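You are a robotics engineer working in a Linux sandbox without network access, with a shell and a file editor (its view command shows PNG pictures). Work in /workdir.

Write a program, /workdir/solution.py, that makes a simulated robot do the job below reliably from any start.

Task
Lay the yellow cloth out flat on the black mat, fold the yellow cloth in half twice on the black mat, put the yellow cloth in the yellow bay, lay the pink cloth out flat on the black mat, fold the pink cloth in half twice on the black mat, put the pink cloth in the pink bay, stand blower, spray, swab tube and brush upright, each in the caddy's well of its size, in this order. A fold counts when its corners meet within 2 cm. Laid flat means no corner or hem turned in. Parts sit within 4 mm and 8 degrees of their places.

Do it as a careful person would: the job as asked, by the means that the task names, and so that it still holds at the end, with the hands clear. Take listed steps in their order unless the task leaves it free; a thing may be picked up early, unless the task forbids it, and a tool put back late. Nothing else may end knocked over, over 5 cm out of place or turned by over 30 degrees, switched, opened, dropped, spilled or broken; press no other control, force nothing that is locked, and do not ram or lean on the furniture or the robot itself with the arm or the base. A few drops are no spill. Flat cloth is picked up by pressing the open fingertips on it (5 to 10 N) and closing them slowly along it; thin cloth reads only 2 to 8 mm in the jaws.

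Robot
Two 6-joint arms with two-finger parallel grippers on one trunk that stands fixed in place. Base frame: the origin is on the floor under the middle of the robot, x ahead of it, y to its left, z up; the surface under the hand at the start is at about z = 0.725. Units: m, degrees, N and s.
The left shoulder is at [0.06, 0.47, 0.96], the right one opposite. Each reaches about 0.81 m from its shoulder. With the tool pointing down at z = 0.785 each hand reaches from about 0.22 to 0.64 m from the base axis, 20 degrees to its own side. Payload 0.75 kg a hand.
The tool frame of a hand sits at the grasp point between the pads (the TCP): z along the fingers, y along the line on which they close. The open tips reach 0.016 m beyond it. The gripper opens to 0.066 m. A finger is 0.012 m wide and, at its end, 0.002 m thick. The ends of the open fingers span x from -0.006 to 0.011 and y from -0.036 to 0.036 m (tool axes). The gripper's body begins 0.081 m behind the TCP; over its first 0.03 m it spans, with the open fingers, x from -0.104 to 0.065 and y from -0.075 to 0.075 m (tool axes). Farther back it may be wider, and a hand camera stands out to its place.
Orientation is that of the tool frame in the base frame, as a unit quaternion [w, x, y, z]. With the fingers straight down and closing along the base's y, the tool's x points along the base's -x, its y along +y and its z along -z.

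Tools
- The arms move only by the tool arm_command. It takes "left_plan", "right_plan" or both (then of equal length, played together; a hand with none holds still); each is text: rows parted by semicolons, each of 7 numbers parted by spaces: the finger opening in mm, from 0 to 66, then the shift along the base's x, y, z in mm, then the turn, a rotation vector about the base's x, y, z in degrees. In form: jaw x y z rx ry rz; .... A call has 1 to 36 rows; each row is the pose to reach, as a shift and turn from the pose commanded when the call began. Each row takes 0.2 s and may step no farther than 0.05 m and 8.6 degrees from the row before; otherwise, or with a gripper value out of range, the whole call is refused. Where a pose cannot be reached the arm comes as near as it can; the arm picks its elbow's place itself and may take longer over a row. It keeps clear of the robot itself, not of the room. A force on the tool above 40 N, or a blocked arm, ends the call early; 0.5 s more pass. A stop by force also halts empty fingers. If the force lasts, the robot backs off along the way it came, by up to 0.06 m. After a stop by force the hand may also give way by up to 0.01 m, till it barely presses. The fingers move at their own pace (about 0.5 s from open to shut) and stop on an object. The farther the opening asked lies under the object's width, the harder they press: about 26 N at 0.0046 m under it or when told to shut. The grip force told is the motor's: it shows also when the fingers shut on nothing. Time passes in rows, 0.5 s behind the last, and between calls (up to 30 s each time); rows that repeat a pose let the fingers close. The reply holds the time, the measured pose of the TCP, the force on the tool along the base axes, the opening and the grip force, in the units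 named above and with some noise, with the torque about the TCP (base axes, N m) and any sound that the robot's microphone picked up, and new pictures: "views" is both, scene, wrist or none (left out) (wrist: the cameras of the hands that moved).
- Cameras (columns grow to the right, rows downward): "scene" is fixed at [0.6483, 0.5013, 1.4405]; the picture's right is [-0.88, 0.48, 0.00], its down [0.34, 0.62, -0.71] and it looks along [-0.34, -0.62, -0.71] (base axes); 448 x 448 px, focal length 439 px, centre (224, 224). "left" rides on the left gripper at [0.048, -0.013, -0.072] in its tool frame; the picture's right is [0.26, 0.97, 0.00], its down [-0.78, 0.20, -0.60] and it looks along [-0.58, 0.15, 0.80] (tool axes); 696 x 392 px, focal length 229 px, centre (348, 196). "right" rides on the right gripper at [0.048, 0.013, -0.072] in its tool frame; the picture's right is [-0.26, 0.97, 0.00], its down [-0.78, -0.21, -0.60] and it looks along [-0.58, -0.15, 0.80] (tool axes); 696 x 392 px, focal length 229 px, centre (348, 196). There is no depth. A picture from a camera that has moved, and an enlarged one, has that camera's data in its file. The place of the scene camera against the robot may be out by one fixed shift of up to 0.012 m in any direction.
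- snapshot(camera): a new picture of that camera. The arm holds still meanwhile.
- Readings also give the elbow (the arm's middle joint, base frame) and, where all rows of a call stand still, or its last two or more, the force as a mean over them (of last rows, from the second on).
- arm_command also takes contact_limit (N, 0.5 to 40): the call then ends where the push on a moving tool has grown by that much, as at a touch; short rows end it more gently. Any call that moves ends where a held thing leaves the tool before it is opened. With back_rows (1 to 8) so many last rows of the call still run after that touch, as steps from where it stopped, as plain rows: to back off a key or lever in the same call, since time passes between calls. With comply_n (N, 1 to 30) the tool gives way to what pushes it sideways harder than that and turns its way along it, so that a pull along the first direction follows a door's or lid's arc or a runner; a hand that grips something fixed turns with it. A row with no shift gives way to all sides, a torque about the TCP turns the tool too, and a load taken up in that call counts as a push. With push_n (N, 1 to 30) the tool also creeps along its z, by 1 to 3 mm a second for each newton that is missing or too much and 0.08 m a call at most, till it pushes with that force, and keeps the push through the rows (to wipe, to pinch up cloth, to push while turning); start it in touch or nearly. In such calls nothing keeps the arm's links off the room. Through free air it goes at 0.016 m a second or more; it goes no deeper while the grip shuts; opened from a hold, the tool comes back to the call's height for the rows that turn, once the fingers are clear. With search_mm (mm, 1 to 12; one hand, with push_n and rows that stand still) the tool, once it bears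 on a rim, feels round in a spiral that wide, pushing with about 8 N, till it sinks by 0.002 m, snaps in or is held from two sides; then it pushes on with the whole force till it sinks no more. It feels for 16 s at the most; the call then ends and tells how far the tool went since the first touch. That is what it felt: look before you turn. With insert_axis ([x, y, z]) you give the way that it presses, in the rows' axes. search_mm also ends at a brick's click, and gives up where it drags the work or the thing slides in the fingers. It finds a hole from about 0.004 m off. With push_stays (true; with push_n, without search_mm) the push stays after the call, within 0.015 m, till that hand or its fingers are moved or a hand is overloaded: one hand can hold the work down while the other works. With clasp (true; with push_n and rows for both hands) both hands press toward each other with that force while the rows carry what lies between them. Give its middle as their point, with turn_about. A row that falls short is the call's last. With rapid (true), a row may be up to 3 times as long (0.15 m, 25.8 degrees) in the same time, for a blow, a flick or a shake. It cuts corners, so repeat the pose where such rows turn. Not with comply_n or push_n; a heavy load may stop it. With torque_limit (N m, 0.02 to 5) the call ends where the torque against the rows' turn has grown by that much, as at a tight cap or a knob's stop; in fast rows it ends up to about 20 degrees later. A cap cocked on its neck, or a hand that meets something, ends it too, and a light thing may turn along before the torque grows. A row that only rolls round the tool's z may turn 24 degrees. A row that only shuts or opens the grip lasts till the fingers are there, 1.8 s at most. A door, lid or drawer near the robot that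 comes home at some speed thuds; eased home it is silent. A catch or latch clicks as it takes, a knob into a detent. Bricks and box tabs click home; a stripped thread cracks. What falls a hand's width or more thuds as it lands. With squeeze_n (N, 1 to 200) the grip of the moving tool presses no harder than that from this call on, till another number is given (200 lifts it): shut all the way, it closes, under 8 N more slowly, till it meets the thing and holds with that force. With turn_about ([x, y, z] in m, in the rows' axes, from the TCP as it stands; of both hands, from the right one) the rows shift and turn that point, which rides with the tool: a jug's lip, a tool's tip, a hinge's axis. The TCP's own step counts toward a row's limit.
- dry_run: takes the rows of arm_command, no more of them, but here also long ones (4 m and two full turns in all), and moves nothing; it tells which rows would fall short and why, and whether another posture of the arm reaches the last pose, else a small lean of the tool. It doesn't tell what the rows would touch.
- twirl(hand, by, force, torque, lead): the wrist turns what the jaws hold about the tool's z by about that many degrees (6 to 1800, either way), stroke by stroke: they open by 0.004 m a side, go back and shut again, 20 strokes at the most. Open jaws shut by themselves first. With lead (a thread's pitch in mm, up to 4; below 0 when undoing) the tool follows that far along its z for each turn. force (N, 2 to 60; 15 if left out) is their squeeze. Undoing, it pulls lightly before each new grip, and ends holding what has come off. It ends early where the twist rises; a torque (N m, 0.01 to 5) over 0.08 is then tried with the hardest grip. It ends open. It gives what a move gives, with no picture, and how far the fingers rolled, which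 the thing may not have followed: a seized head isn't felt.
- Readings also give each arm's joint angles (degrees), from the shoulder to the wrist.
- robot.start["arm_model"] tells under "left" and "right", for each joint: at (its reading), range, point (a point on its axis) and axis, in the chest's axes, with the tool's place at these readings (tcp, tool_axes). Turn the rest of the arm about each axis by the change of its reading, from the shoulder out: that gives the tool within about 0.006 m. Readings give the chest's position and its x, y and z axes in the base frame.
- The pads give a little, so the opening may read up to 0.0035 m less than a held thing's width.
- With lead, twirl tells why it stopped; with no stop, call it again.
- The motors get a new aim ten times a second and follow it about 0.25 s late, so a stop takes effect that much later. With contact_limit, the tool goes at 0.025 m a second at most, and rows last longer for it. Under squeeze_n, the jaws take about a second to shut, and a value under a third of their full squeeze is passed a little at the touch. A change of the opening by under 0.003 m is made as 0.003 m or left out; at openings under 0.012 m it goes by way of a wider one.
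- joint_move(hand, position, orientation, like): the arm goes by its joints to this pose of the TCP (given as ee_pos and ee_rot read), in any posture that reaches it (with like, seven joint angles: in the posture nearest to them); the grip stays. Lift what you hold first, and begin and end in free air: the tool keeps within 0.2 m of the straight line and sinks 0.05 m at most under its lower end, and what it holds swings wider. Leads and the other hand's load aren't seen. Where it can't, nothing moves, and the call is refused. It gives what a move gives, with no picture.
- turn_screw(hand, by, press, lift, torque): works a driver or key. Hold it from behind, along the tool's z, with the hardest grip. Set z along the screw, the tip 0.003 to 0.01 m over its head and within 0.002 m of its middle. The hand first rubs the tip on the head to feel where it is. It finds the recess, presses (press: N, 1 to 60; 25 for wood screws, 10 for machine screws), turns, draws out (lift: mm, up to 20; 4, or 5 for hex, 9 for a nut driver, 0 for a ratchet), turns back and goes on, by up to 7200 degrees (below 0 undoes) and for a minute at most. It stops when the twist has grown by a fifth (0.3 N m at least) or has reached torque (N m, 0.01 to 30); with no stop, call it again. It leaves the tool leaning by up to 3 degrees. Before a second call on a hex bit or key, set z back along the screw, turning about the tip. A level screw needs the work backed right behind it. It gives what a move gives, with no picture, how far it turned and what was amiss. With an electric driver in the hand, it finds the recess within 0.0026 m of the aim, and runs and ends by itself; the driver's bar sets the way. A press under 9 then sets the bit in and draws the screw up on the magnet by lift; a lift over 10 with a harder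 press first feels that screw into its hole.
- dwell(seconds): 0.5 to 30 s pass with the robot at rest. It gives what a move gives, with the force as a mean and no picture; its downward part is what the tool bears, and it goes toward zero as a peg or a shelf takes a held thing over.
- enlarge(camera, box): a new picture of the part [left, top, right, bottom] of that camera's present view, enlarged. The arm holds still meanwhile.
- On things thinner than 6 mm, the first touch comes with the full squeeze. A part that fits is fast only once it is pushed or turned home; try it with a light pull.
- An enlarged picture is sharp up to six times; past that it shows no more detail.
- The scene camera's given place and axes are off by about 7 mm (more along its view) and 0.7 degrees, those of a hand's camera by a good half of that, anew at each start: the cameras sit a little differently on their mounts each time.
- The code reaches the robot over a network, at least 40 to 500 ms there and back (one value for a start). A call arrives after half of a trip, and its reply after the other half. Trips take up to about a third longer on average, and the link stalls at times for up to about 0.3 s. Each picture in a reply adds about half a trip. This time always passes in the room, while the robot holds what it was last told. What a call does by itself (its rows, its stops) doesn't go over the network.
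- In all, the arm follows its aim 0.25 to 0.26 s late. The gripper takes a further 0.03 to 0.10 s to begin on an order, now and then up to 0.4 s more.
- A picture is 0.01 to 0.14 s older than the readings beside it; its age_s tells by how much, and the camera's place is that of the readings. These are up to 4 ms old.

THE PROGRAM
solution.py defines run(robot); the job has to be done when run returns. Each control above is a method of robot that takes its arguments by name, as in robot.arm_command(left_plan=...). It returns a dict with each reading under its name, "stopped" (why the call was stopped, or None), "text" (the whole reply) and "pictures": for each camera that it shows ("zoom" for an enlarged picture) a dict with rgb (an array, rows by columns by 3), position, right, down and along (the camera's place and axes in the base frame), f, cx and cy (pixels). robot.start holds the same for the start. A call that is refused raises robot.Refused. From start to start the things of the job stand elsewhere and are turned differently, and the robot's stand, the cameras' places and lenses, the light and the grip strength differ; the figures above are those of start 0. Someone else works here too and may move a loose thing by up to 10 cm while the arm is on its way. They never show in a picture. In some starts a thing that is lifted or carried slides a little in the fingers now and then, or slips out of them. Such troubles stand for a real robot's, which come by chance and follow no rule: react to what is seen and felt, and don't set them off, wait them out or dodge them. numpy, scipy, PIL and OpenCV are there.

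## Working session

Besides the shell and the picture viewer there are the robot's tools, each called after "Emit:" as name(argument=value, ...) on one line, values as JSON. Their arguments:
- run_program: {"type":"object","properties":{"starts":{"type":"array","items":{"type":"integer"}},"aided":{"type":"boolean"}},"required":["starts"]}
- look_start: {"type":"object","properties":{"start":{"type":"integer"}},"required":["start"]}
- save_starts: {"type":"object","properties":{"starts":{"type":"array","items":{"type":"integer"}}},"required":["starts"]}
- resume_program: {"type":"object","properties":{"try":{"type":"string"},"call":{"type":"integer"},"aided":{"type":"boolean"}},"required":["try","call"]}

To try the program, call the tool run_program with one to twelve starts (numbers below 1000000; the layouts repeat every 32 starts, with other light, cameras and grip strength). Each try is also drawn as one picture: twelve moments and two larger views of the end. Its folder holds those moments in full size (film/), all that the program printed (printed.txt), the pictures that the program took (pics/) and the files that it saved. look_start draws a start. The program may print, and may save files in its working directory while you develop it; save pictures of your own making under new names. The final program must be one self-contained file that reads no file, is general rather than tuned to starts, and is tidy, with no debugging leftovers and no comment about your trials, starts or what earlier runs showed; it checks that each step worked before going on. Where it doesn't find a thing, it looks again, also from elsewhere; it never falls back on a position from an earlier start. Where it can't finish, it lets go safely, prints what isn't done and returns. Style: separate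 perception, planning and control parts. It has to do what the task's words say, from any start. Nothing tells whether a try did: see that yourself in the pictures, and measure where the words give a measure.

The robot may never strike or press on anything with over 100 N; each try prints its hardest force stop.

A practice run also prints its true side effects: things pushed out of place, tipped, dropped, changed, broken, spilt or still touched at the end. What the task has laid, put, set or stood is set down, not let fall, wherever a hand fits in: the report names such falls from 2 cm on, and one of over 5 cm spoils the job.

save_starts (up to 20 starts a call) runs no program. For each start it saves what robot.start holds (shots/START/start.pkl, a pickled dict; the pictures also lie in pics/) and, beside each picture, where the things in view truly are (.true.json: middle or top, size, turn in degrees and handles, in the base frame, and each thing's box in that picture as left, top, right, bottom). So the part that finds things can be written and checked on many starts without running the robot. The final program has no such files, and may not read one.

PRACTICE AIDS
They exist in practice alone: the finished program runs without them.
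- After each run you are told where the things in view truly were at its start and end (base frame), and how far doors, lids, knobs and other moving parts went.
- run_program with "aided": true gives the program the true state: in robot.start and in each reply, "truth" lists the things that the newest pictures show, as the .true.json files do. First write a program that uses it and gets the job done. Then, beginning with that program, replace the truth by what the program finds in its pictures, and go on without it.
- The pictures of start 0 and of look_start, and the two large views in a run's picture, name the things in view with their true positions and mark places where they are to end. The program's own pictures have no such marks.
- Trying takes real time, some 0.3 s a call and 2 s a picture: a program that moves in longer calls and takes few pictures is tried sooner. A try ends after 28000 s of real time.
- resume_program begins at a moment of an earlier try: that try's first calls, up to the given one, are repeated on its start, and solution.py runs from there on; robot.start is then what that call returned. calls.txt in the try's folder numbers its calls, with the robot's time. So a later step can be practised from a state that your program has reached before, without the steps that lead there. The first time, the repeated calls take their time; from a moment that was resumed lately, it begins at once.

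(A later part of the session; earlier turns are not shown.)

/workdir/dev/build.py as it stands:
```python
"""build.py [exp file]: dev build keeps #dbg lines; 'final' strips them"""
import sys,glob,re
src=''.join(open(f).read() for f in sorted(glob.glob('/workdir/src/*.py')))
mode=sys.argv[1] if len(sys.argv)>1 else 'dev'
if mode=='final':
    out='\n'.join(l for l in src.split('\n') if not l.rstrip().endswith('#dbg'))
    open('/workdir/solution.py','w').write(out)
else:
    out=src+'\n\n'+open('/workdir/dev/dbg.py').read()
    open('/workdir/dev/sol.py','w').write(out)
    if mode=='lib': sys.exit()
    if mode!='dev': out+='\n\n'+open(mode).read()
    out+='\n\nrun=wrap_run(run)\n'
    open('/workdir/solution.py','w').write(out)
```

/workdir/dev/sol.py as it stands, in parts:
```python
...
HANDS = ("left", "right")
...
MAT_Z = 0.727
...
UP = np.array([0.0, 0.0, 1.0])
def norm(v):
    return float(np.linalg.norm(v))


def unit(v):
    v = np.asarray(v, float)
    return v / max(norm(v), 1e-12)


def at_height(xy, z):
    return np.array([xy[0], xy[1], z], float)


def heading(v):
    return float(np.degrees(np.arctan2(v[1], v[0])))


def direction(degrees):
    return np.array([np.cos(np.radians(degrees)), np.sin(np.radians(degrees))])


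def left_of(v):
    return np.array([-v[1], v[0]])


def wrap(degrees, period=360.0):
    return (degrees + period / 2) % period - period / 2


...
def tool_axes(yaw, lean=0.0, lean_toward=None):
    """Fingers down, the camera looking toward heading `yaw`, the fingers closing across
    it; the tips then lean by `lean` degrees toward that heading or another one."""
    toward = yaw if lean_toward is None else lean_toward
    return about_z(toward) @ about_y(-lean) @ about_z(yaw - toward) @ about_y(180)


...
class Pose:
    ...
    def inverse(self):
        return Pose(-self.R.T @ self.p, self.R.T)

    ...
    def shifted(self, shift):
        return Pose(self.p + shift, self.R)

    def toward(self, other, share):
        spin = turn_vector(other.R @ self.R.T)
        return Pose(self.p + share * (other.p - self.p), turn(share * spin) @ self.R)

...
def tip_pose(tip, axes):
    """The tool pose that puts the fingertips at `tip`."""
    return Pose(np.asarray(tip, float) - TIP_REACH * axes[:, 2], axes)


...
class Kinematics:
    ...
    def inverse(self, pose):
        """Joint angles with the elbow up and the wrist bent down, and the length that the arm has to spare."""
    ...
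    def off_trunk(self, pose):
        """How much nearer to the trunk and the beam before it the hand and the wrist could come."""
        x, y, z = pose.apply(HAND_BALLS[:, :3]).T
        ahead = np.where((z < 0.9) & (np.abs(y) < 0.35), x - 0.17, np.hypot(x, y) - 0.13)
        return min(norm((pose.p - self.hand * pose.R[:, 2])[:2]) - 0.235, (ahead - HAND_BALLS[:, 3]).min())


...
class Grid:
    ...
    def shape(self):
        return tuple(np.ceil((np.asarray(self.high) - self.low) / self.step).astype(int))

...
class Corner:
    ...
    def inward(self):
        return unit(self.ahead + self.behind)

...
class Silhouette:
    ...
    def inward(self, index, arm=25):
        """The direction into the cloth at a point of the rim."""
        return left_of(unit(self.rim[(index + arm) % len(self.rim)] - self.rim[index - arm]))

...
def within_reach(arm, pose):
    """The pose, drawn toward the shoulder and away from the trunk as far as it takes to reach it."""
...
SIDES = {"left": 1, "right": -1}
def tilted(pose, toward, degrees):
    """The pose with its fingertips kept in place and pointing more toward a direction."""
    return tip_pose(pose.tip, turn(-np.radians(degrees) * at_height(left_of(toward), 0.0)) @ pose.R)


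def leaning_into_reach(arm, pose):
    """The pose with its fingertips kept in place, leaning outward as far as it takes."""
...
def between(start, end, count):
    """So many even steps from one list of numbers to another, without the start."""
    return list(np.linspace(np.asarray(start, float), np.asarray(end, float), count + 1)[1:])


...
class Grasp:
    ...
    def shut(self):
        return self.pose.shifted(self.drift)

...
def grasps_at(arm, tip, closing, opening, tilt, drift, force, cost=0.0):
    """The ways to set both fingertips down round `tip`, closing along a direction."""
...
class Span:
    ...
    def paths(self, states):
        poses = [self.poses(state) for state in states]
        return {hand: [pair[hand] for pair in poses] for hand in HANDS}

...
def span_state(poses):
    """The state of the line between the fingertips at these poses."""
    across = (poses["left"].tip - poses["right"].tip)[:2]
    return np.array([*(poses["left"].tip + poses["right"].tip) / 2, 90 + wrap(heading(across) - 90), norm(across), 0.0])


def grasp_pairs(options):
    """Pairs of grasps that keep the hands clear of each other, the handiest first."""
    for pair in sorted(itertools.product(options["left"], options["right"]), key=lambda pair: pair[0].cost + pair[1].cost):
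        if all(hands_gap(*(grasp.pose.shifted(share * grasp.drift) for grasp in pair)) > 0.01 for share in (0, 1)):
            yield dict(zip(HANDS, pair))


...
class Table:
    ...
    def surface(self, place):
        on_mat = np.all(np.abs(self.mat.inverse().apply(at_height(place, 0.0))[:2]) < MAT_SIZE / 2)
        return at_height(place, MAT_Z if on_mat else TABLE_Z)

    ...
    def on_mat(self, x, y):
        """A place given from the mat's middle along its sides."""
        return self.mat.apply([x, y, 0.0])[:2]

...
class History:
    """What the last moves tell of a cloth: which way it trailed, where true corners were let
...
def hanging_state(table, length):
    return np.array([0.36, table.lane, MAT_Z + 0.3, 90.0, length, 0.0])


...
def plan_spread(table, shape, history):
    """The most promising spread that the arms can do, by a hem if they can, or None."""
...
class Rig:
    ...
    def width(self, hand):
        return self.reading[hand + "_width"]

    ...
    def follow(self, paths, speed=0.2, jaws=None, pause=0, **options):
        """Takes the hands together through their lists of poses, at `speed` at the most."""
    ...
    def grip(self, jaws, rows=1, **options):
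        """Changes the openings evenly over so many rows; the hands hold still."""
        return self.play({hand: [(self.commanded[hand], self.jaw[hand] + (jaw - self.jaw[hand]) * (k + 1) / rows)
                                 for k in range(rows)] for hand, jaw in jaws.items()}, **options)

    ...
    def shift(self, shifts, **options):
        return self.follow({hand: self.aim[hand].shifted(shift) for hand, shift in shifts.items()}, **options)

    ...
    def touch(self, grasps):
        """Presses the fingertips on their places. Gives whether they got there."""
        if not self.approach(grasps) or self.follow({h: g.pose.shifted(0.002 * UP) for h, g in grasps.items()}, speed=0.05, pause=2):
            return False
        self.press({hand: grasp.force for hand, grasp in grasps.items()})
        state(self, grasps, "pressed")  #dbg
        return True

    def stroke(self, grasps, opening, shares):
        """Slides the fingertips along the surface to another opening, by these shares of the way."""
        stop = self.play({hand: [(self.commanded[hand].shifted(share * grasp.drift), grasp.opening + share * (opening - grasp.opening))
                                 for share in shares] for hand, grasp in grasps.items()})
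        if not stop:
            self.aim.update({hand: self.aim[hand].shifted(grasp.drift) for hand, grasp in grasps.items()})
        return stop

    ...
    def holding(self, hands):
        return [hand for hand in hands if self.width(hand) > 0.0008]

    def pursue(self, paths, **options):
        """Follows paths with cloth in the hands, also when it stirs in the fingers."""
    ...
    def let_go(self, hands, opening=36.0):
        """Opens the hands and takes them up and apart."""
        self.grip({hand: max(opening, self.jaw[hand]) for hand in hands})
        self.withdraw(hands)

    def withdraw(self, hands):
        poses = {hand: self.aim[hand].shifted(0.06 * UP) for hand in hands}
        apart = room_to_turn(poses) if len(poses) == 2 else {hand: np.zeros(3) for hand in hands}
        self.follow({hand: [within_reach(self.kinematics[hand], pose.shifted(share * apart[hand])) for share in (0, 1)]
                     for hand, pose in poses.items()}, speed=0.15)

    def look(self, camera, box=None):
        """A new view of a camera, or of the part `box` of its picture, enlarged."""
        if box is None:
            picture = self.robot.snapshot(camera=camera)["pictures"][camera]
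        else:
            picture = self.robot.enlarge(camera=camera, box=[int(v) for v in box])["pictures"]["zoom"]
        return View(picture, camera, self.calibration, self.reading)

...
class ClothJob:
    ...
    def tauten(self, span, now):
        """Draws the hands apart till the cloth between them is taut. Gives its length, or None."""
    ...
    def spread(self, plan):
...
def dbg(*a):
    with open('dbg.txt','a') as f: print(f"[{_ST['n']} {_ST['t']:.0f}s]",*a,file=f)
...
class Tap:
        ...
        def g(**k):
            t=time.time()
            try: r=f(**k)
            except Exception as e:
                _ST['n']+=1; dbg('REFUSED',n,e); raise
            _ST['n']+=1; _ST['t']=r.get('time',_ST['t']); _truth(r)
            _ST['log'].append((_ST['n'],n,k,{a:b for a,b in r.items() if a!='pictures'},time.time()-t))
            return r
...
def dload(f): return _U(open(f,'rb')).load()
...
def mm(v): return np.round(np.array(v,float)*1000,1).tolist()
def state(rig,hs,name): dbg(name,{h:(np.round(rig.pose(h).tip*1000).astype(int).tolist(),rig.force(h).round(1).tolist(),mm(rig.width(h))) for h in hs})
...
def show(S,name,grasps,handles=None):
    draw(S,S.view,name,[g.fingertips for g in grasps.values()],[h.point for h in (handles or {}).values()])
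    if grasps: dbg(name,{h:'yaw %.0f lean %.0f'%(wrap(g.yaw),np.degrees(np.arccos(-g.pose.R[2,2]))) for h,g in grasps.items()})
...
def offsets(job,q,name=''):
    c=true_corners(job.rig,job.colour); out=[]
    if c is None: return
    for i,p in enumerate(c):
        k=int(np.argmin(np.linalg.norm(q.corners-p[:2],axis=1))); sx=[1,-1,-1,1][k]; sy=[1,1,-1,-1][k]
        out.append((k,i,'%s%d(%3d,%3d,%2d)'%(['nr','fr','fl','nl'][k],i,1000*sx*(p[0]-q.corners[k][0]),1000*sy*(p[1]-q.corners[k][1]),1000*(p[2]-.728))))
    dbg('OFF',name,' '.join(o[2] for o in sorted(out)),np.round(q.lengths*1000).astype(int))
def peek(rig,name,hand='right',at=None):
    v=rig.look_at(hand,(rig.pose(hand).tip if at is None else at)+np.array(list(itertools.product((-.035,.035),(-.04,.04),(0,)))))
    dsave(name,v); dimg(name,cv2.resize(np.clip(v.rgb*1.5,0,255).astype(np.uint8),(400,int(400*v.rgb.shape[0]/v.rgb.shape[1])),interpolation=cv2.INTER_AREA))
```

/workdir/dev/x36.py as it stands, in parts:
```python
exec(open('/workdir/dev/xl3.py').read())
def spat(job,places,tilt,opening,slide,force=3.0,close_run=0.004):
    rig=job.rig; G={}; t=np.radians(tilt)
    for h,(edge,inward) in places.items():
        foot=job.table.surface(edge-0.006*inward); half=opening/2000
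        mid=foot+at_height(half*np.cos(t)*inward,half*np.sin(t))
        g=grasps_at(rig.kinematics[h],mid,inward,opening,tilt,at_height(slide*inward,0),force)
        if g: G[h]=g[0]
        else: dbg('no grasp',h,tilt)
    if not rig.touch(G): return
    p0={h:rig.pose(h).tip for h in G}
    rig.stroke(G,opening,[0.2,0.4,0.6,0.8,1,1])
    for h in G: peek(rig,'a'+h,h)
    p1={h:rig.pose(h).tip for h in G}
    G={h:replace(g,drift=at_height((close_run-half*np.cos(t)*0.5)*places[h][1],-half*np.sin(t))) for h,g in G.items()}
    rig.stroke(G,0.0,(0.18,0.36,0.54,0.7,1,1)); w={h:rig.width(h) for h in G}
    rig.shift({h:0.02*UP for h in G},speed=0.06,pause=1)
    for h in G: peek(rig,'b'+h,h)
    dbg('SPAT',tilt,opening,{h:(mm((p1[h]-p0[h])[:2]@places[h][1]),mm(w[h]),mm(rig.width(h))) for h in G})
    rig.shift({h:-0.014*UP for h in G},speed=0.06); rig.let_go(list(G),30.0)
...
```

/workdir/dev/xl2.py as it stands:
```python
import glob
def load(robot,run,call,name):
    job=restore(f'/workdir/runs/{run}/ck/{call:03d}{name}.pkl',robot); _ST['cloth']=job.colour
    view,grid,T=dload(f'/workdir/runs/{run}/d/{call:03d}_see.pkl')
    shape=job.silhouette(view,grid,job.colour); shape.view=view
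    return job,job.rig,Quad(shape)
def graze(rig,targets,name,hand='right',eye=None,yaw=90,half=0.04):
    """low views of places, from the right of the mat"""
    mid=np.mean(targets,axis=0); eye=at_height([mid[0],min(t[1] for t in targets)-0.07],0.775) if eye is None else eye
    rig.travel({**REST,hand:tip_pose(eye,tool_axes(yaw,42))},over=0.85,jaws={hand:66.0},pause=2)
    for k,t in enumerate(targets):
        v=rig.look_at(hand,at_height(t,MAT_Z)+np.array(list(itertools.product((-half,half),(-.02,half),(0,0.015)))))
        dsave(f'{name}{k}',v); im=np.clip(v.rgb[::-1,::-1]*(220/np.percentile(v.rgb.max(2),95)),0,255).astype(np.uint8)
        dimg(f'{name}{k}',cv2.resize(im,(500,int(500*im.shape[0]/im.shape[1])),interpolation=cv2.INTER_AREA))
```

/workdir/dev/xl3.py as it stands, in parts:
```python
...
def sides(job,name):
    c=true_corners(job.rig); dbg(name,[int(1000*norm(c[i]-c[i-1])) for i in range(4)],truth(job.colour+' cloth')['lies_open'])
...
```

```bash
cd /workdir; cp -r src dev/src_067; cat > dev/xl4.py <<'EOF'
exec(open('/workdir/dev/xl3.py').read())
def spat_axes(yaw,d,tilt,lean=0):
    return tilted(tip_pose(np.zeros(3),tool_axes(yaw,lean)),d,tilt).R
def spat_grasp(table,hand,corner,hem,inward,swing,a,b,tilt=42,opening=24,force=3.0):
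    """corner, hem direction (to other hand), inward; fingertip ends at corner+a*hem+b*inward"""
    s=np.radians(swing); d=np.cos(s)*inward+np.sin(s)*hem; t=np.radians(tilt); half=opening/2000
    target=corner+a*hem+b*inward
    # run back till the whole finger is 6 mm outside
    runs=np.arange(0,0.08,0.001)
    def inside(p): return (p-corner)@hem>0 and (p-corner)@inward>0
    L=next(r for r in runs if not any(inside(target-r*d+w*left_of(d)) for w in np.linspace(-0.008,0.008,9)))+0.006
    foot=table.surface(target-L*d); mid=foot+at_height(half*np.cos(t)*d,half*np.sin(t))
    gs=grasps_at(table.arms[hand],mid,d,opening,tilt,at_height((L-0.006)*d,0),force)
    return gs,d
def spat_take(job,G,D,tilt,pk=True):
    rig=job.rig; t=np.radians(tilt)
    if not rig.touch(G): return None
    p0={h:rig.pose(h).tip for h in G}
    rig.stroke(G,next(iter(G.values())).opening,[0.2,0.4,0.6,0.8,1,1])
    p1={h:rig.pose(h).tip for h in G}
    G2={h:replace(g,pose=g.shut,drift=at_height((0.006-g.opening/2000*np.cos(t))*D[h],-g.opening/2000*np.sin(t))) for h,g in G.items()}
    rig.stroke(G2,0.0,(0.18,0.36,0.54,0.7,1,1)); w={h:rig.width(h) for h in G}
    rig.shift({h:0.02*UP for h in G},speed=0.06,pause=1)
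    if pk:
        for h in G: peek(rig,'b'+h,h)
    dbg('SPAT',tilt,{h:(mm(norm(G[h].drift)),mm((p1[h]-p0[h])[:2]@D[h]),mm(w[h]),mm(rig.width(h)),mm(rig.pose(h).tip-0.02*UP-G2[h].shut.tip)) for h in G})
    return G2
class Span2(Span):
    def __init__(s,arms,signs,swing,tilt): s.arms,s.signs,s.swing,s.tilt=arms,signs,swing,tilt
    def poses(s,state):
        x,y,z,bearing,length,roll=state; along=direction(bearing); out=-left_of(along); poses={}
        for hand,side in SIDES.items():
            sw=np.radians(s.swing); d=np.cos(sw)*out-side*np.sin(sw)*along
            tip=np.array([x,y,z])+at_height(side*length/2*along,0.0)
            hang=tip_pose(tip,tool_axes(heading(out)+s.signs[hand],max(s.swing,12),heading(-side*along)))
            flat=tip_pose(tip,spat_axes(heading(d)+s.signs[hand],d,s.tilt))
            for share in np.linspace(roll,0,6):
                pose=tip_pose(tip,hang.toward(flat,share).R)
                if s.arms[hand].inverse(pose)[0][4]>np.radians(13) and s.arms[hand].off_trunk(pose)>0.001: break
            poses[hand]=leaning_into_reach(s.arms[hand],pose)
        return poses
def spat_cycle(job,sheet,swing,a,b,tilt=42,opening=24,force=3.0,cx=0.005,gap=14.0):
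    rig,table=job.rig,job.table; opts={}; D={}; inward=sheet.inward(3)
    for h,k,s in (('left',3,2),('right',0,0)):
        opts[h],D[h]=spat_grasp(table,h,sheet.corners[k],unit(sheet.sides[3])*SIDES[h],inward,swing,a,b,tilt,opening,force)
    G=next(grasp_pairs(opts),None)
    if G is None: dbg('no grasp',{h:len(o) for h,o in opts.items()}); return
    show(sheet.shape,'spat',G)
    span=Span2(table.arms,{h:wrap(G[h].yaw-heading(D[h])) for h in HANDS},swing,tilt)
    G=spat_take(job,G,D,tilt)
    if G is None or len(rig.holding(HANDS))<2: dbg('MISSED'); rig.let_go(HANDS); return
    now=span_state({h:rig.pose(h) for h in HANDS}); now[5]=1.0
    up=hanging_state(table,now[4]); rig.pursue(span.paths(between(now,up,3)))
    L=job.tauten(span,up) or 0.21
    bearing=heading(table.mat.R[:,1]); hang=0.254-b; xe=cx-0.127+b
    ways=[np.array([*table.on_mat(x,0.008+0.04*x),MAT_Z+z,bearing,L,r]) for x,z,r in ((cx+0.18,hang+0.07,0),(cx+0.165,hang+0.022,0),(cx+0.115,hang-0.004,0),(xe,0.008,1.0))]
    start,*lay=ways[:-1]+between(*ways[-2:],6)
    rig.pursue(span.paths(between([*up[:4],L,0.0],start,3)),pause=3); rig.pursue(span.paths(lay),speed=0.15,pause=1); state(rig,HANDS,'laid')
    dbg('tilts',{h:int(np.degrees(np.arccos(-rig.pose(h).R[2,2]))) for h in HANDS})
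    rig.grip({h:gap for h in HANDS})
    back={h:-unit(rig.aim[h].R[:2,2]) for h in HANDS}
    rig.follow({h:[within_reach(table.arms[h],rig.aim[h].shifted(at_height(r*back[h],z))) for r,z in ((0.03,0.002),(0.04,0.05))] for h in HANDS},speed=0.06)
    rig.withdraw(HANDS); job.expected=table.on_mat(cx,0.0)
EOF
cat > dev/x37.py <<'EOF'
exec(open('/workdir/dev/xl4.py').read())
def run(robot):
    job,rig,sheet=load(robot,'057_start403',155,'flat')
    offsets(job,sheet,'start'); dbg('corners',mm(sheet.corners))
    for sw,a,b in ((45,0.016,0.016),(25,0.02,0.02),(45,0.02,0.02)):
        dbg('TRY',sw,a,b)
        spat_cycle(job,sheet,sw,a,b,cx=0.012)
        sheet=look(job,'after')
EOF
python3 dev/build.py dev/x37.py; cat > /tmp/t.py <<'EOF'
exec(open('/workdir/dev/sol.py').read()); exec(open('/workdir/dev/xl4.py').read())
job,n,T=dload('/workdir/runs/057_start403/ck/155flat.pkl'); table=job.table
print(table.mat.p, table.arms['left'].hand)
for x in (0.28,0.30,0.32,0.34,0.36):
  for yc in (-0.15,-0.1,0.0):
    out=[]
    for sw in (0,25,45,60):
        o={h:spat_grasp(table,h,np.array([x,yc+s*0.127]),np.array([0,-s*1.0]),np.array([1.,0]),sw,0.018,0.018)[0] for h,s in SIDES.items()}
        G=next(grasp_pairs(o),None)
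        out.append('%d:%s'%(sw,[ (int(np.degrees(np.arcsin(g.pose.R[2,0]))),int(wrap(g.yaw))) for g in G.values()] if G else [len(v) for v in o.values()]))
    print(x,yc,*out)
EOF
python3 /tmp/t.py
```

```text
[ 0.4457 -0.1011  0.    ] 0.19976240887614477
0.28 -0.15 0:[0, 0] 25:[0, 0] 45:[0, 1] 60:[0, 0]
0.28 -0.1 0:[0, 0] 25:[0, 0] 45:[(-23, -135), (-23, 135)] 60:[1, 0]
0.28 0.0 0:[0, 0] 25:[0, 0] 45:[(-23, -135), (-23, 135)] 60:[(-14, -150), (-14, 150)]
0.3 -0.15 0:[0, 0] 25:[0, 1] 45:[(20, 45), (-11, 135)] 60:[0, 0]
0.3 -0.1 0:[0, 0] 25:[0, 1] 45:[(0, 45), (-17, 135)] 60:[1, 0]
0.3 0.0 0:[0, 0] 25:[0, 0] 45:[(-20, -135), (-20, 135)] 60:[(-11, -150), (-11, 150)]
0.32 -0.15 0:[0, 0] 25:[0, 1] 45:[(18, 45), (-11, 135)] 60:[0, 0]
0.32 -0.1 0:[0, 0] 25:[0, 1] 45:[(0, -135), (-14, 135)] 60:[0, 0]
0.32 0.0 0:[0, 0] 25:[(0, -115), (0, 115)] 45:[(-17, -135), (-17, 135)] 60:[(-8, -150), (-8, 150)]
0.34 -0.15 0:[0, 2] 25:[(-8, -115), (-23, 115)] 45:[3, 0] 60:[0, 0]
0.34 -0.1 0:[0, 3] 25:[(-5, -115), (-25, 115)] 45:[(16, 45), (-11, 135)] 60:[0, 0]
0.34 0.0 0:[(4, 90), (-5, 90)] 25:[(0, -115), (0, 115)] 45:[(-17, -135), (-17, 135)] 60:[2, 0]
0.36 -0.15 0:[(-17, -90), (0, 90)] 25:[(-2, -115), (-20, 115)] 45:[3, 0] 60:[(-5, -150), (0, -30)]
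0.36 -0.1 0:[(-14, -90), (0, 90)] 25:[(0, -115), (-25, 115)] 45:[(14, 45), (-11, 135)] 60:[0, 0]
0.36 0.0 0:[(0, -90), (-11, 90)] 25:[(0, -115), (0, 115)] 45:[(-14, -135), (-14, 135)] 60:[0, 0]
```

```bash
cd /workdir; python3 - <<'EOF'
import re
s=open('dev/xl4.py').read()
s=s.replace("""    gs=grasps_at(table.arms[hand],mid,d,opening,tilt,at_height((L-0.006)*d,0),force)
    return gs,d""","""    gs=[g for g in grasps_at(table.arms[hand],mid,d,opening,tilt,at_height((L-0.006)*d,0),force) if abs(g.pose.R[2,0])<0.08]
    for g in gs: g.swing=swing; g.d=d; g.cost+=(swing/60)**2
    return gs""")
s=s.replace("sw=np.radians(s.swing);","sw=np.radians(s.swing[hand]);").replace("max(s.swing,12)","max(s.swing[hand],12)")
s=s.replace("""        opts[h],D[h]=spat_grasp(table,h,sheet.corners[k],unit(sheet.sides[3])*SIDES[h],inward,swing,a,b,tilt,opening,force)
""","""        opts[h]=[g for sw in swing for g in spat_grasp(table,h,sheet.corners[k],unit(sheet.sides[3])*SIDES[h],inward,sw,a,b,tilt,opening,force)]
""")
s=s.replace("""    show(sheet.shape,'spat',G)
""","""    show(sheet.shape,'spat',G); D={h:g.d for h,g in G.items()}; swing={h:g.swing for h,g in G.items()}; dbg('swing',swing)
""")
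open('dev/xl4.py','w').write(s)
EOF
cat > dev/x37.py <<'EOF'
exec(open('/workdir/dev/xl4.py').read())
def run(robot):
    job,rig,sheet=load(robot,'057_start403',155,'flat')
    offsets(job,sheet,'start'); job.history=History()
    for sw,a,b in (((0,12,25,35),0.02,0.02),((25,35,12,0),0.02,0.028)):
        dbg('TRY',sw,a,b)
        job.neat_lays=5
        plan=plan_spread(job.table,sheet.shape,job.history); job.spread(plan)
        sheet=look(job,'lane'); dbg('corners',mm(sheet.corners))
        spat_cycle(job,sheet,sw,a,b,cx=0.005)
        sheet=look(job,'after')
EOF
python3 dev/build.py dev/x37.py; cat > /tmp/t.py <<'EOF'
exec(open('/workdir/dev/sol.py').read()); exec(open('/workdir/dev/xl4.py').read())
job,n,T=dload('/workdir/runs/057_start403/ck/155flat.pkl'); table=job.table
for x in (0.30,0.32,0.34,0.36,0.38,0.40):
  for yc in (-0.1,-0.05,-0.02,0.0,0.03):
    print(x,yc,{h:[sw for sw in (-25,-12,0,12,25,35,45,75,90) if spat_grasp(table,h,np.array([x,yc+s*0.127]),np.array([0,-s*1.0]),np.array([1.,0]),sw,0.018,0.018)] for h,s in SIDES.items()})
EOF
python3 /tmp/t.py
```

```text
0.3 -0.1 {'left': [45, 90], 'right': [75, 90]}
0.3 -0.05 {'left': [90], 'right': [75, 90]}
0.3 -0.02 {'left': [90], 'right': [90]}
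0.3 0.0 {'left': [90], 'right': [90]}
0.3 0.03 {'left': [90], 'right': [90]}
0.32 -0.1 {'left': [35, 45, 75, 90], 'right': [75, 90]}
0.32 -0.05 {'left': [25, 35, 75, 90], 'right': [12, 75, 90]}
0.32 -0.02 {'left': [25, 75, 90], 'right': [12, 25, 75, 90]}
0.32 0.0 {'left': [12, 25, 75, 90], 'right': [12, 25, 75, 90]}
0.32 0.03 {'left': [12, 25, 75, 90], 'right': [25, 35, 75, 90]}
0.34 -0.1 {'left': [25, 35, 75, 90], 'right': [-25, -12, 0, 12, 75, 90]}
0.34 -0.05 {'left': [25, 35, 75, 90], 'right': [-12, 0, 12, 75, 90]}
0.34 -0.02 {'left': [12, 25, 75, 90], 'right': [0, 12, 25, 75, 90]}
0.34 0.0 {'left': [0, 12, 25, 75, 90], 'right': [0, 12, 25, 75, 90]}
0.34 0.03 {'left': [0, 12, 25, 75, 90], 'right': [12, 25, 75, 90]}
0.36 -0.1 {'left': [-25, 25, 35, 75, 90], 'right': [-25, -12, 0, 12, 75, 90]}
0.36 -0.05 {'left': [12, 25, 35, 75, 90], 'right': [-25, -12, 0, 12, 75, 90]}
0.36 -0.02 {'left': [0, 12, 25, 75, 90], 'right': [-25, -12, 0, 12, 25, 75, 90]}
0.36 0.0 {'left': [-12, 0, 12, 25, 75, 90], 'right': [-12, 0, 12, 25, 75, 90]}
0.36 0.03 {'left': [-25, -12, 0, 12, 25, 75, 90], 'right': [0, 12, 25, 75, 90]}
0.38 -0.1 {'left': [-25, -12, 0, 12, 25, 35, 75, 90], 'right': [-25, -12, 0, 12, 75, 90]}
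0.38 -0.05 {'left': [-25, -12, 0, 12, 25, 35, 75, 90], 'right': [-25, -12, 0, 12, 75, 90]}
0.38 -0.02 {'left': [-25, -12, 0, 12, 25, 75, 90], 'right': [-25, -12, 0, 12, 25, 75, 90]}
0.38 0.0 {'left': [-25, -12, 0, 12, 25, 75, 90], 'right': [-25, -12, 0, 12, 25, 75, 90]}
0.38 0.03 {'left': [-25, -12, 0, 12, 75, 90], 'right': [-25, -12, 0, 12, 25, 75, 90]}
0.4 -0.1 {'left': [-25, -12, 0, 12, 25, 35, 75, 90], 'right': [-25, -12, 0, 12, 75, 90]}
0.4 -0.05 {'left': [-25, -12, 0, 12, 25, 35, 75, 90], 'right': [-25, -12, 0, 12, 75, 90]}
0.4 -0.02 {'left': [-25, -12, 0, 12, 25, 75, 90], 'right': [-25, -12, 0, 12, 25, 75, 90]}
0.4 0.0 {'left': [-25, -12, 0, 12, 25, 75, 90], 'right': [-25, -12, 0, 12, 25, 75, 90]}
0.4 0.03 {'left': [-25, -12, 0, 12, 75, 90], 'right': [-25, -12, 0, 12, 25, 75, 90]}
```

Emit:
resume_program(try="057_start403", call=155, aided=true)

```text
start 403: the program ran to its end; ended at 412 s after 84 calls; force stops 0; side effects: none; picture: runs/068_start403/film.png
truly, at the start (base frame, m): yellow cloth middle [0.483, 0.14, 0.74], its own corners [[0.381, 0.099, 0.726], [0.451, 0.147, 0.726], [0.557, 0.076, 0.727], [0.478, 0.23, 0.727]], 29% lying open; black mat top [0.45, -0.1, 0.727], turned -90.0 degrees; yellow bay top [0.396, -0.37, 0.729], turned -90.0 degrees; pink cloth middle [0.42, 0.263, 0.741], its own corners [[0.429, 0.337, 0.726], [0.504, 0.282, 0.726], [0.403, 0.32, 0.729], [0.329, 0.294, 0.726]], 27% lying open; pink bay top [0.564, -0.37, 0.729], turned -90.0 degrees; air blower middle [0.517, -0.611, 0.777], turned -146.0 degrees; screen spray middle [0.415, -0.595, 0.777], turned 68.0 degrees; swab tube middle [0.66, -0.566, 0.764], turned -39.0 degrees; dusting brush middle [0.524, -0.548, 0.769], turned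 -63.0 degrees; cleaning caddy middle [0.48, -0.396, 0.739], turned -90.0 degrees
truly, at the end (base frame, m): yellow cloth middle [0.467, -0.105, 0.729], its own corners [[0.581, -0.247, 0.728], [0.606, 0.007, 0.733], [0.352, 0.038, 0.728], [0.349, -0.218, 0.728]], 99% lying open; black mat top [0.45, -0.1, 0.727], turned -90.0 degrees; yellow bay top [0.396, -0.37, 0.729], turned -90.0 degrees; pink cloth middle [0.42, 0.263, 0.741], its own corners [[0.429, 0.337, 0.726], [0.504, 0.282, 0.726], [0.403, 0.32, 0.729], [0.329, 0.294, 0.726]], 27% lying open; pink bay top [0.564, -0.37, 0.729], turned -90.0 degrees; air blower middle [0.517, -0.611, 0.777], turned -146.0 degrees; screen spray middle [0.415, -0.595, 0.777], turned 68.0 degrees; swab tube middle [0.66, -0.566, 0.764], turned -39.0 degrees; dusting brush middle [0.524, -0.548, 0.769], turned -63.0 degrees; array drive middle [0.365, 0.473, 0.783], turned -90.0 degrees; array drive middle [0.365, 0.501, 0.783], turned -90.0 degrees; array drive middle [0.365, 0.529, 0.783], turned -90.0 degrees; array drive middle [0.365, 0.557, 0.783], turned -90.0 degrees; drive rack middle [0.365, 0.515, 0.74], turned -90.0 degrees; memory module middle [0.484, 0.459, 0.748], turned -90.0 degrees; memory module middle [0.484, 0.541, 0.748], turned -90.0 degrees
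```

```bash
cd /workdir; cut -c1-260 runs/068_start403/dbg.txt; ls runs/068_start403/d; cat dev/seq.py; python3 dev/seq.py 380 4 '*_b*.png' 068_start403
```

```text
[155 0s] OFF start nr3( -3,  3, 1) fr0(  3,  2, 0) fl1(  3, -1, 2) nl2(  5,  0, 0) [250 256 262 256]
[155 0s] TRY (0, 12, 25, 35) 0.02 0.02
[155 0s] spread merit [0.78, 0.71] hem True
[163 277s] pressed {'left': ([341, 8, 732], [-3.4, 5.7, 6.6], 42.2), 'right': ([333, -206, 733], [-0.6, -1.7, 5.8], 41.9)}
[164 279s] closing error {'left': ([0.1, -5.8, 1.1], [9.8, -1.8, -4.4]), 'right': ([-10.3, 1.5, 1.7], [9.9, -1.3, -4.4])}
[164 279s] shut {'left': ([348, 1, 728], [-2.7, 2.3, 4.0], 1.3), 'right': ([332, -205, 729], [-9.6, -5.5, 15.3], 4.6)}
[165 281s] lifted {'left': ([352, 3, 749], [0.6, -2.7, -1.5], 1.3), 'right': ([340, -204, 750], [1.1, 1.6, -1.3], 2.3)}
[167 284s] tauten [229.9, 216.5, 19.0] -4.1
[168 286s] tauten [251.9, 225.9, 9.4] 1.4
[168 286s] taut neat False {'left': ([362, 112, 1032], [-1.2, -1.1, -1.4], 1.3), 'right': ([359, -114, 1025], [-1.4, 0.3, -2.7], 2.3)}
[170 291s] STOP stopped in row 12 (left hand): the held thing left the tool; the commanded pose is now the measured one time: 291.0
left_ee_pos: [0.5371, 0.1142, 0.828]
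left_ee_rot: [0.053, 0.712, 0.7, -0.011]
left_ft_force: [1.5, -0.5, 0.0]
left_ft_torque: [0.0, 0.0, 0.03]
left_width: 0.0
left_grip_force: 16.1
left_jo
[171 293s] laid {'left': ([613, 112, 744], [-2.9, 1.5, 0.7], 0.0), 'right': ([613, -111, 746], [-3.3, -1.3, 0.9], 2.3)}
[175 299s] see yellow area 0.90 open 0.88 top 0.742
[175 299s] OFF lane nr0(  0,  1, 7) fr3( 14,  0, 8) fl2( 45, 20, 1) nl1(  3, -3,-2) [250 259 210 251]
[175 299s]   blunts [2.2, 8.3, 2.6, 4.4] dent 3.7 centre [35.5, 74.3] open 0.88
[175 299s] corners [[393.1, -170.4], [638.9, -127.7], [549.5, 115.5], [343.5, 75.6]]
[175 299s] spat {'left': 'yaw -104 lean 42', 'right': 'yaw 101 lean 42'}
[175 299s] swing {'left': 25, 'right': 0}
[180 309s] pressed {'left': ([345, 66, 736], [-0.3, 1.6, 1.8], 24.1), 'right': ([391, -151, 738], [-0.3, -1.8, 1.8], 23.8)}
[185 314s] SPAT 42 {'left': (26.0, 22.6, 1.7, 1.3, [-0.8, -1.8, 0.7]), 'right': (21.0, 18.6, 1.7, 1.7, [-1.3, 2.0, 2.8])}
[187 318s] tauten [229.2, 213.8, 18.1] 7.9
[188 320s] tauten [251.2, 220.5, 6.7] 18.7
[190 327s] laid {'left': ([346, 11, 736], [1.1, -0.5, 2.1], 1.3), 'right': ([343, -203, 739], [1.2, 0.5, 0.7], 1.7)}
[190 327s] tilts {'left': 35, 'right': 42}
[195 336s] see yellow area 1.04 open 0.99 top 0.744
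[195 336s] OFF after nr0(  0,  1, 4) fr3( 18,  4,16) fl2(  0,  1, 0) nl1(  9,  2, 9) [261 262 259 255]
[195 336s]   blunts [0.7, 8.5, 3.6, 7.6] dent 5.7 centre [19.8, -1.3] open 0.99
[195 336s] TRY (25, 35, 12, 0) 0.02 0.028
[195 336s] spread merit [1.08, 1.58] hem True
[203 349s] pressed {'left': ([356, 1, 732], [-2.4, 2.9, 6.8], 42.6), 'right': ([346, -206, 733], [-2.4, -3.1, 7.3], 42.2)}
[204 351s] closing error {'left': ([-3.1, -3.8, 1.5], [9.8, -2.0, -4.4]), 'right': ([-4.4, 2.9, 2.0], [10.0, -0.3, -4.4])}
[204 351s] shut {'left': ([363, -3, 728], [-4.6, 3.4, 6.6], 1.7), 'right': ([352, -202, 729], [-4.1, -1.6, 7.3], 1.7)}
[205 352s] lifted {'left': ([363, 1, 743], [1.0, -1.6, -2.0], 1.7), 'right': ([354, -203, 751], [0.6, 1.6, -1.0], 1.7)}
[207 356s] tauten [226.2, 210.2, 12.4] -1.4
[208 357s] tauten [248.2, 216.6, 6.4] 6.8
[208 357s] taut neat False {'left': ([356, 108, 1032], [-3.5, -3.1, -1.5], 1.7), 'right': ([355, -109, 1025], [-2.0, 3.7, -1.3], 1.7)}
[210 362s] laid {'left': ([613, 103, 747], [-0.2, -1.0, 0.8], 1.7), 'right': ([608, -106, 735], [-4.1, -3.3, 1.0], 1.7)}
[214 369s] see yellow area 1.01 open 0.98 top 0.735
[214 369s] OFF lane nr3(  2,  1, 0) fr0( -2,  0,-1) fl1( -3, -1, 2) nl2(  1, -2,-1) [254 254 255 256]
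[214 369s]   blunts [2.2, 3.2, 1.0, 1.9] dent 2.3 centre [48.3, 103.2] open 0.98
[214 369s] corners [[364.3, -122.2], [617.7, -128.4], [624.4, 125.3], [369.5, 134.0]]
[214 369s] spat {'left': 'yaw -103 lean 42', 'right': 'yaw 101 lean 42'}
[214 369s] swing {'left': 12, 'right': 12}
[224 386s] pressed {'left': ([370, 120, 733], [-3.0, 3.1, 5.6], 23.8), 'right': ([366, -108, 737], [-0.5, -2.0, 1.6], 23.8)}
[229 391s] SPAT 42 {'left': (31.0, 17.8, 2.0, 2.0, [-2.2, -1.9, -3.5]), 'right': (31.0, 28.2, 2.3, 2.3, [0.5, 1.1, 1.9])}
[231 395s] tauten [235.2, 218.0, 13.5] 10.2
[232 396s] tauten [257.2, 223.4, 5.4] 20.3
[234 403s] laid {'left': ([355, 16, 734], [0.5, -0.4, 0.6], 1.7), 'right': ([351, -202, 737], [0.8, 0.5, 0.5], 2.3)}
[234 403s] tilts {'left': 34, 'right': 41}
[239 412s] see yellow area 1.02 open 0.99 top 0.74
[239 412s] OFF after nr3( 12,  3, 0) fr0(  2,  1, 0) fl1(  1,  2, 5) nl2(  4,  0, 0) [248 258 261 260]
[239 412s]   blunts [5.6, 2.2, 3.1, 4.7] dent 5.4 centre [18.8, -5.7] open 0.99
[239 412s] real time 379 cpu 3
175_see.pkl
175_spat.png
184_bleft.pkl
184_bleft.png
185_bright.pkl
185_bright.png
195_see.pkl
214_see.pkl
214_spat.png
228_bleft.pkl
228_bleft.png
229_bright.pkl
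229_bright.png
239_see.pkl
"""seq.py size cols imgpat RUN... : pictures of each run in sequence, wrapped"""
import cv2,glob,numpy as np,sys,re
H=int(sys.argv[1]); cols=int(sys.argv[2]); rows=[]
for n in sys.argv[4:]:
  for r in sorted(glob.glob(f'/workdir/runs/{n}*')):
    ims=[]
    for f in sorted(glob.glob(r+'/d/*.png')):
        if not re.search(sys.argv[3],f.split('/')[-1]): continue
        im=cv2.imread(f); m=min(im.shape[:2]); im=im[(im.shape[0]-m)//2:,(im.shape[1]-m)//2:][:m,:m]; im=cv2.resize(im,(H,H),interpolation=cv2.INTER_AREA)
        cv2.putText(im,r.split('start')[-1]+' '+f.split('/')[-1][:-4],(2,11),0,0.4,(255,255,0),1); ims.append(im)
    if len(ims)<=cols//2: rows+=ims
    else:
        while len(rows)%cols: rows.append(np.zeros((H,H,3),np.uint8))
        rows+=ims
while len(rows)%cols: rows.append(np.zeros((H,H,3),np.uint8))
cv2.imwrite('/workdir/view/a.png',np.vstack([np.hstack(rows[i:i+cols]) for i in range(0,len(rows),cols)]))Traceback (most recent call last):
  File "/workdir/dev/seq.py", line 8, in <module>
    if not re.search(sys.argv[3],f.split('/')[-1]): continue
           ~~~~~~~~~^^^^^^^^^^^^^^^^^^^^^^^^^^^^^^
    return _compile(pattern, flags).search(string)
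           ~~~~~~~~^^^^^^^^^^^^^^^^
    p = _compiler.compile(pattern, flags)
    p = _parser.parse(p, flags)
    p = _parse_sub(source, state, flags & SRE_FLAG_VERBOSE, 0)
    itemsappend(_parse(source, state, verbose, nested + 1,
                ~~~~~~^^^^^^^^^^^^^^^^^^^^^^^^^^^^^^^^^^^^
                       not nested and not items))
                       ^^^^^^^^^^^^^^^^^^^^^^^^^
    raise source.error("nothing to repeat",
                       source.tell() - here + len(this))
re.PatternError: nothing to repeat at position 0
```

```bash
cd /workdir; cat dev/crop.py; HALF=0.16 python3 dev/crop.py 0.8 4 '068_start403/d/175_see' '068_start403/d/195_see' '068_start403/d/214_see' '068_start403/d/239_see'; cp view/a.png view/b.png; python3 dev/seq.py 400 4 '_b(l|r)' 068_start403; python3 -c "
import cv2,numpy as np
a=cv2.imread('view/a.png');b=cv2.imread('view/b.png');print(a.shape,b.shape)
b=cv2.resize(b,(a.shape[1],int(b.shape[0]*a.shape[1]/b.shape[1])));cv2.imwrite('view/a.png',np.vstack([b,a]))"
```

```text
"""crop.py mm_per_px cols pkl... : rectified crops around the cloth"""
import sys,glob; sys.path.insert(0,'/workdir/dev')
from sol import *
step=float(sys.argv[1]); cols=int(sys.argv[2]); ims=[]; half=float(os.environ.get('HALF',0.15))
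for a in sys.argv[3:]:
  for f in sorted(glob.glob('/workdir/runs/'+a+'*.pkl')):
    z,g,T=dload(f)[:3]; best=None
    for col in ('yellow','pink'):
        S=cloth_silhouette(z,col,g)
        if S and (best is None or norm(S.centre-(g.low+g.high)/2)<norm(best.centre-(g.low+g.high)/2)): best=S; colour=col
    G=Grid(best.centre-half,best.centre+half,step/1000); im,k=G.sample(z,z.rgb,CLOTH_Z); n=int(2000*half/step)-1
    im=np.clip(im*(200/np.percentile(im.max(2)[G.sample(z,colour_strength(z.rgb,colour),CLOTH_Z)[0]>0.2],80)),0,255).astype(np.uint8)
    t=T.get(colour+' cloth')
    if t:
        c=np.array(t['own_corners']); x,y,a=z.calibration.values['mat','place']; c[:,:2]=(c[:,:2]-T['black mat']['top'][:2])@about_z(np.degrees(a))[:2,:2].T+[x,y]
        for p in c: u=G.cells(p)[::-1].round().astype(int); cv2.circle(im,tuple(map(int,u)),3,(0,255,0),1); cv2.putText(im,'%d'%round(1000*p[2]-727),tuple(map(int,u+[-14,-4])),0,0.4,(0,255,255),1)
    cv2.putText(im,f.split('_start')[1].replace('/d/',' ')[:-4]+(' %.2f'%t['lies_open'] if t else ''),(2,12),0,0.45,(0,255,255),1); ims.append(im[:n,:n])
while len(ims)%cols: ims.append(ims[0]*0)
cv2.imwrite('/workdir/view/a.png',np.vstack([np.hstack(ims[i:i+cols]) for i in range(0,len(ims),cols)])[...,::-1])
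(400, 1600, 3) (399, 1596, 3)
```

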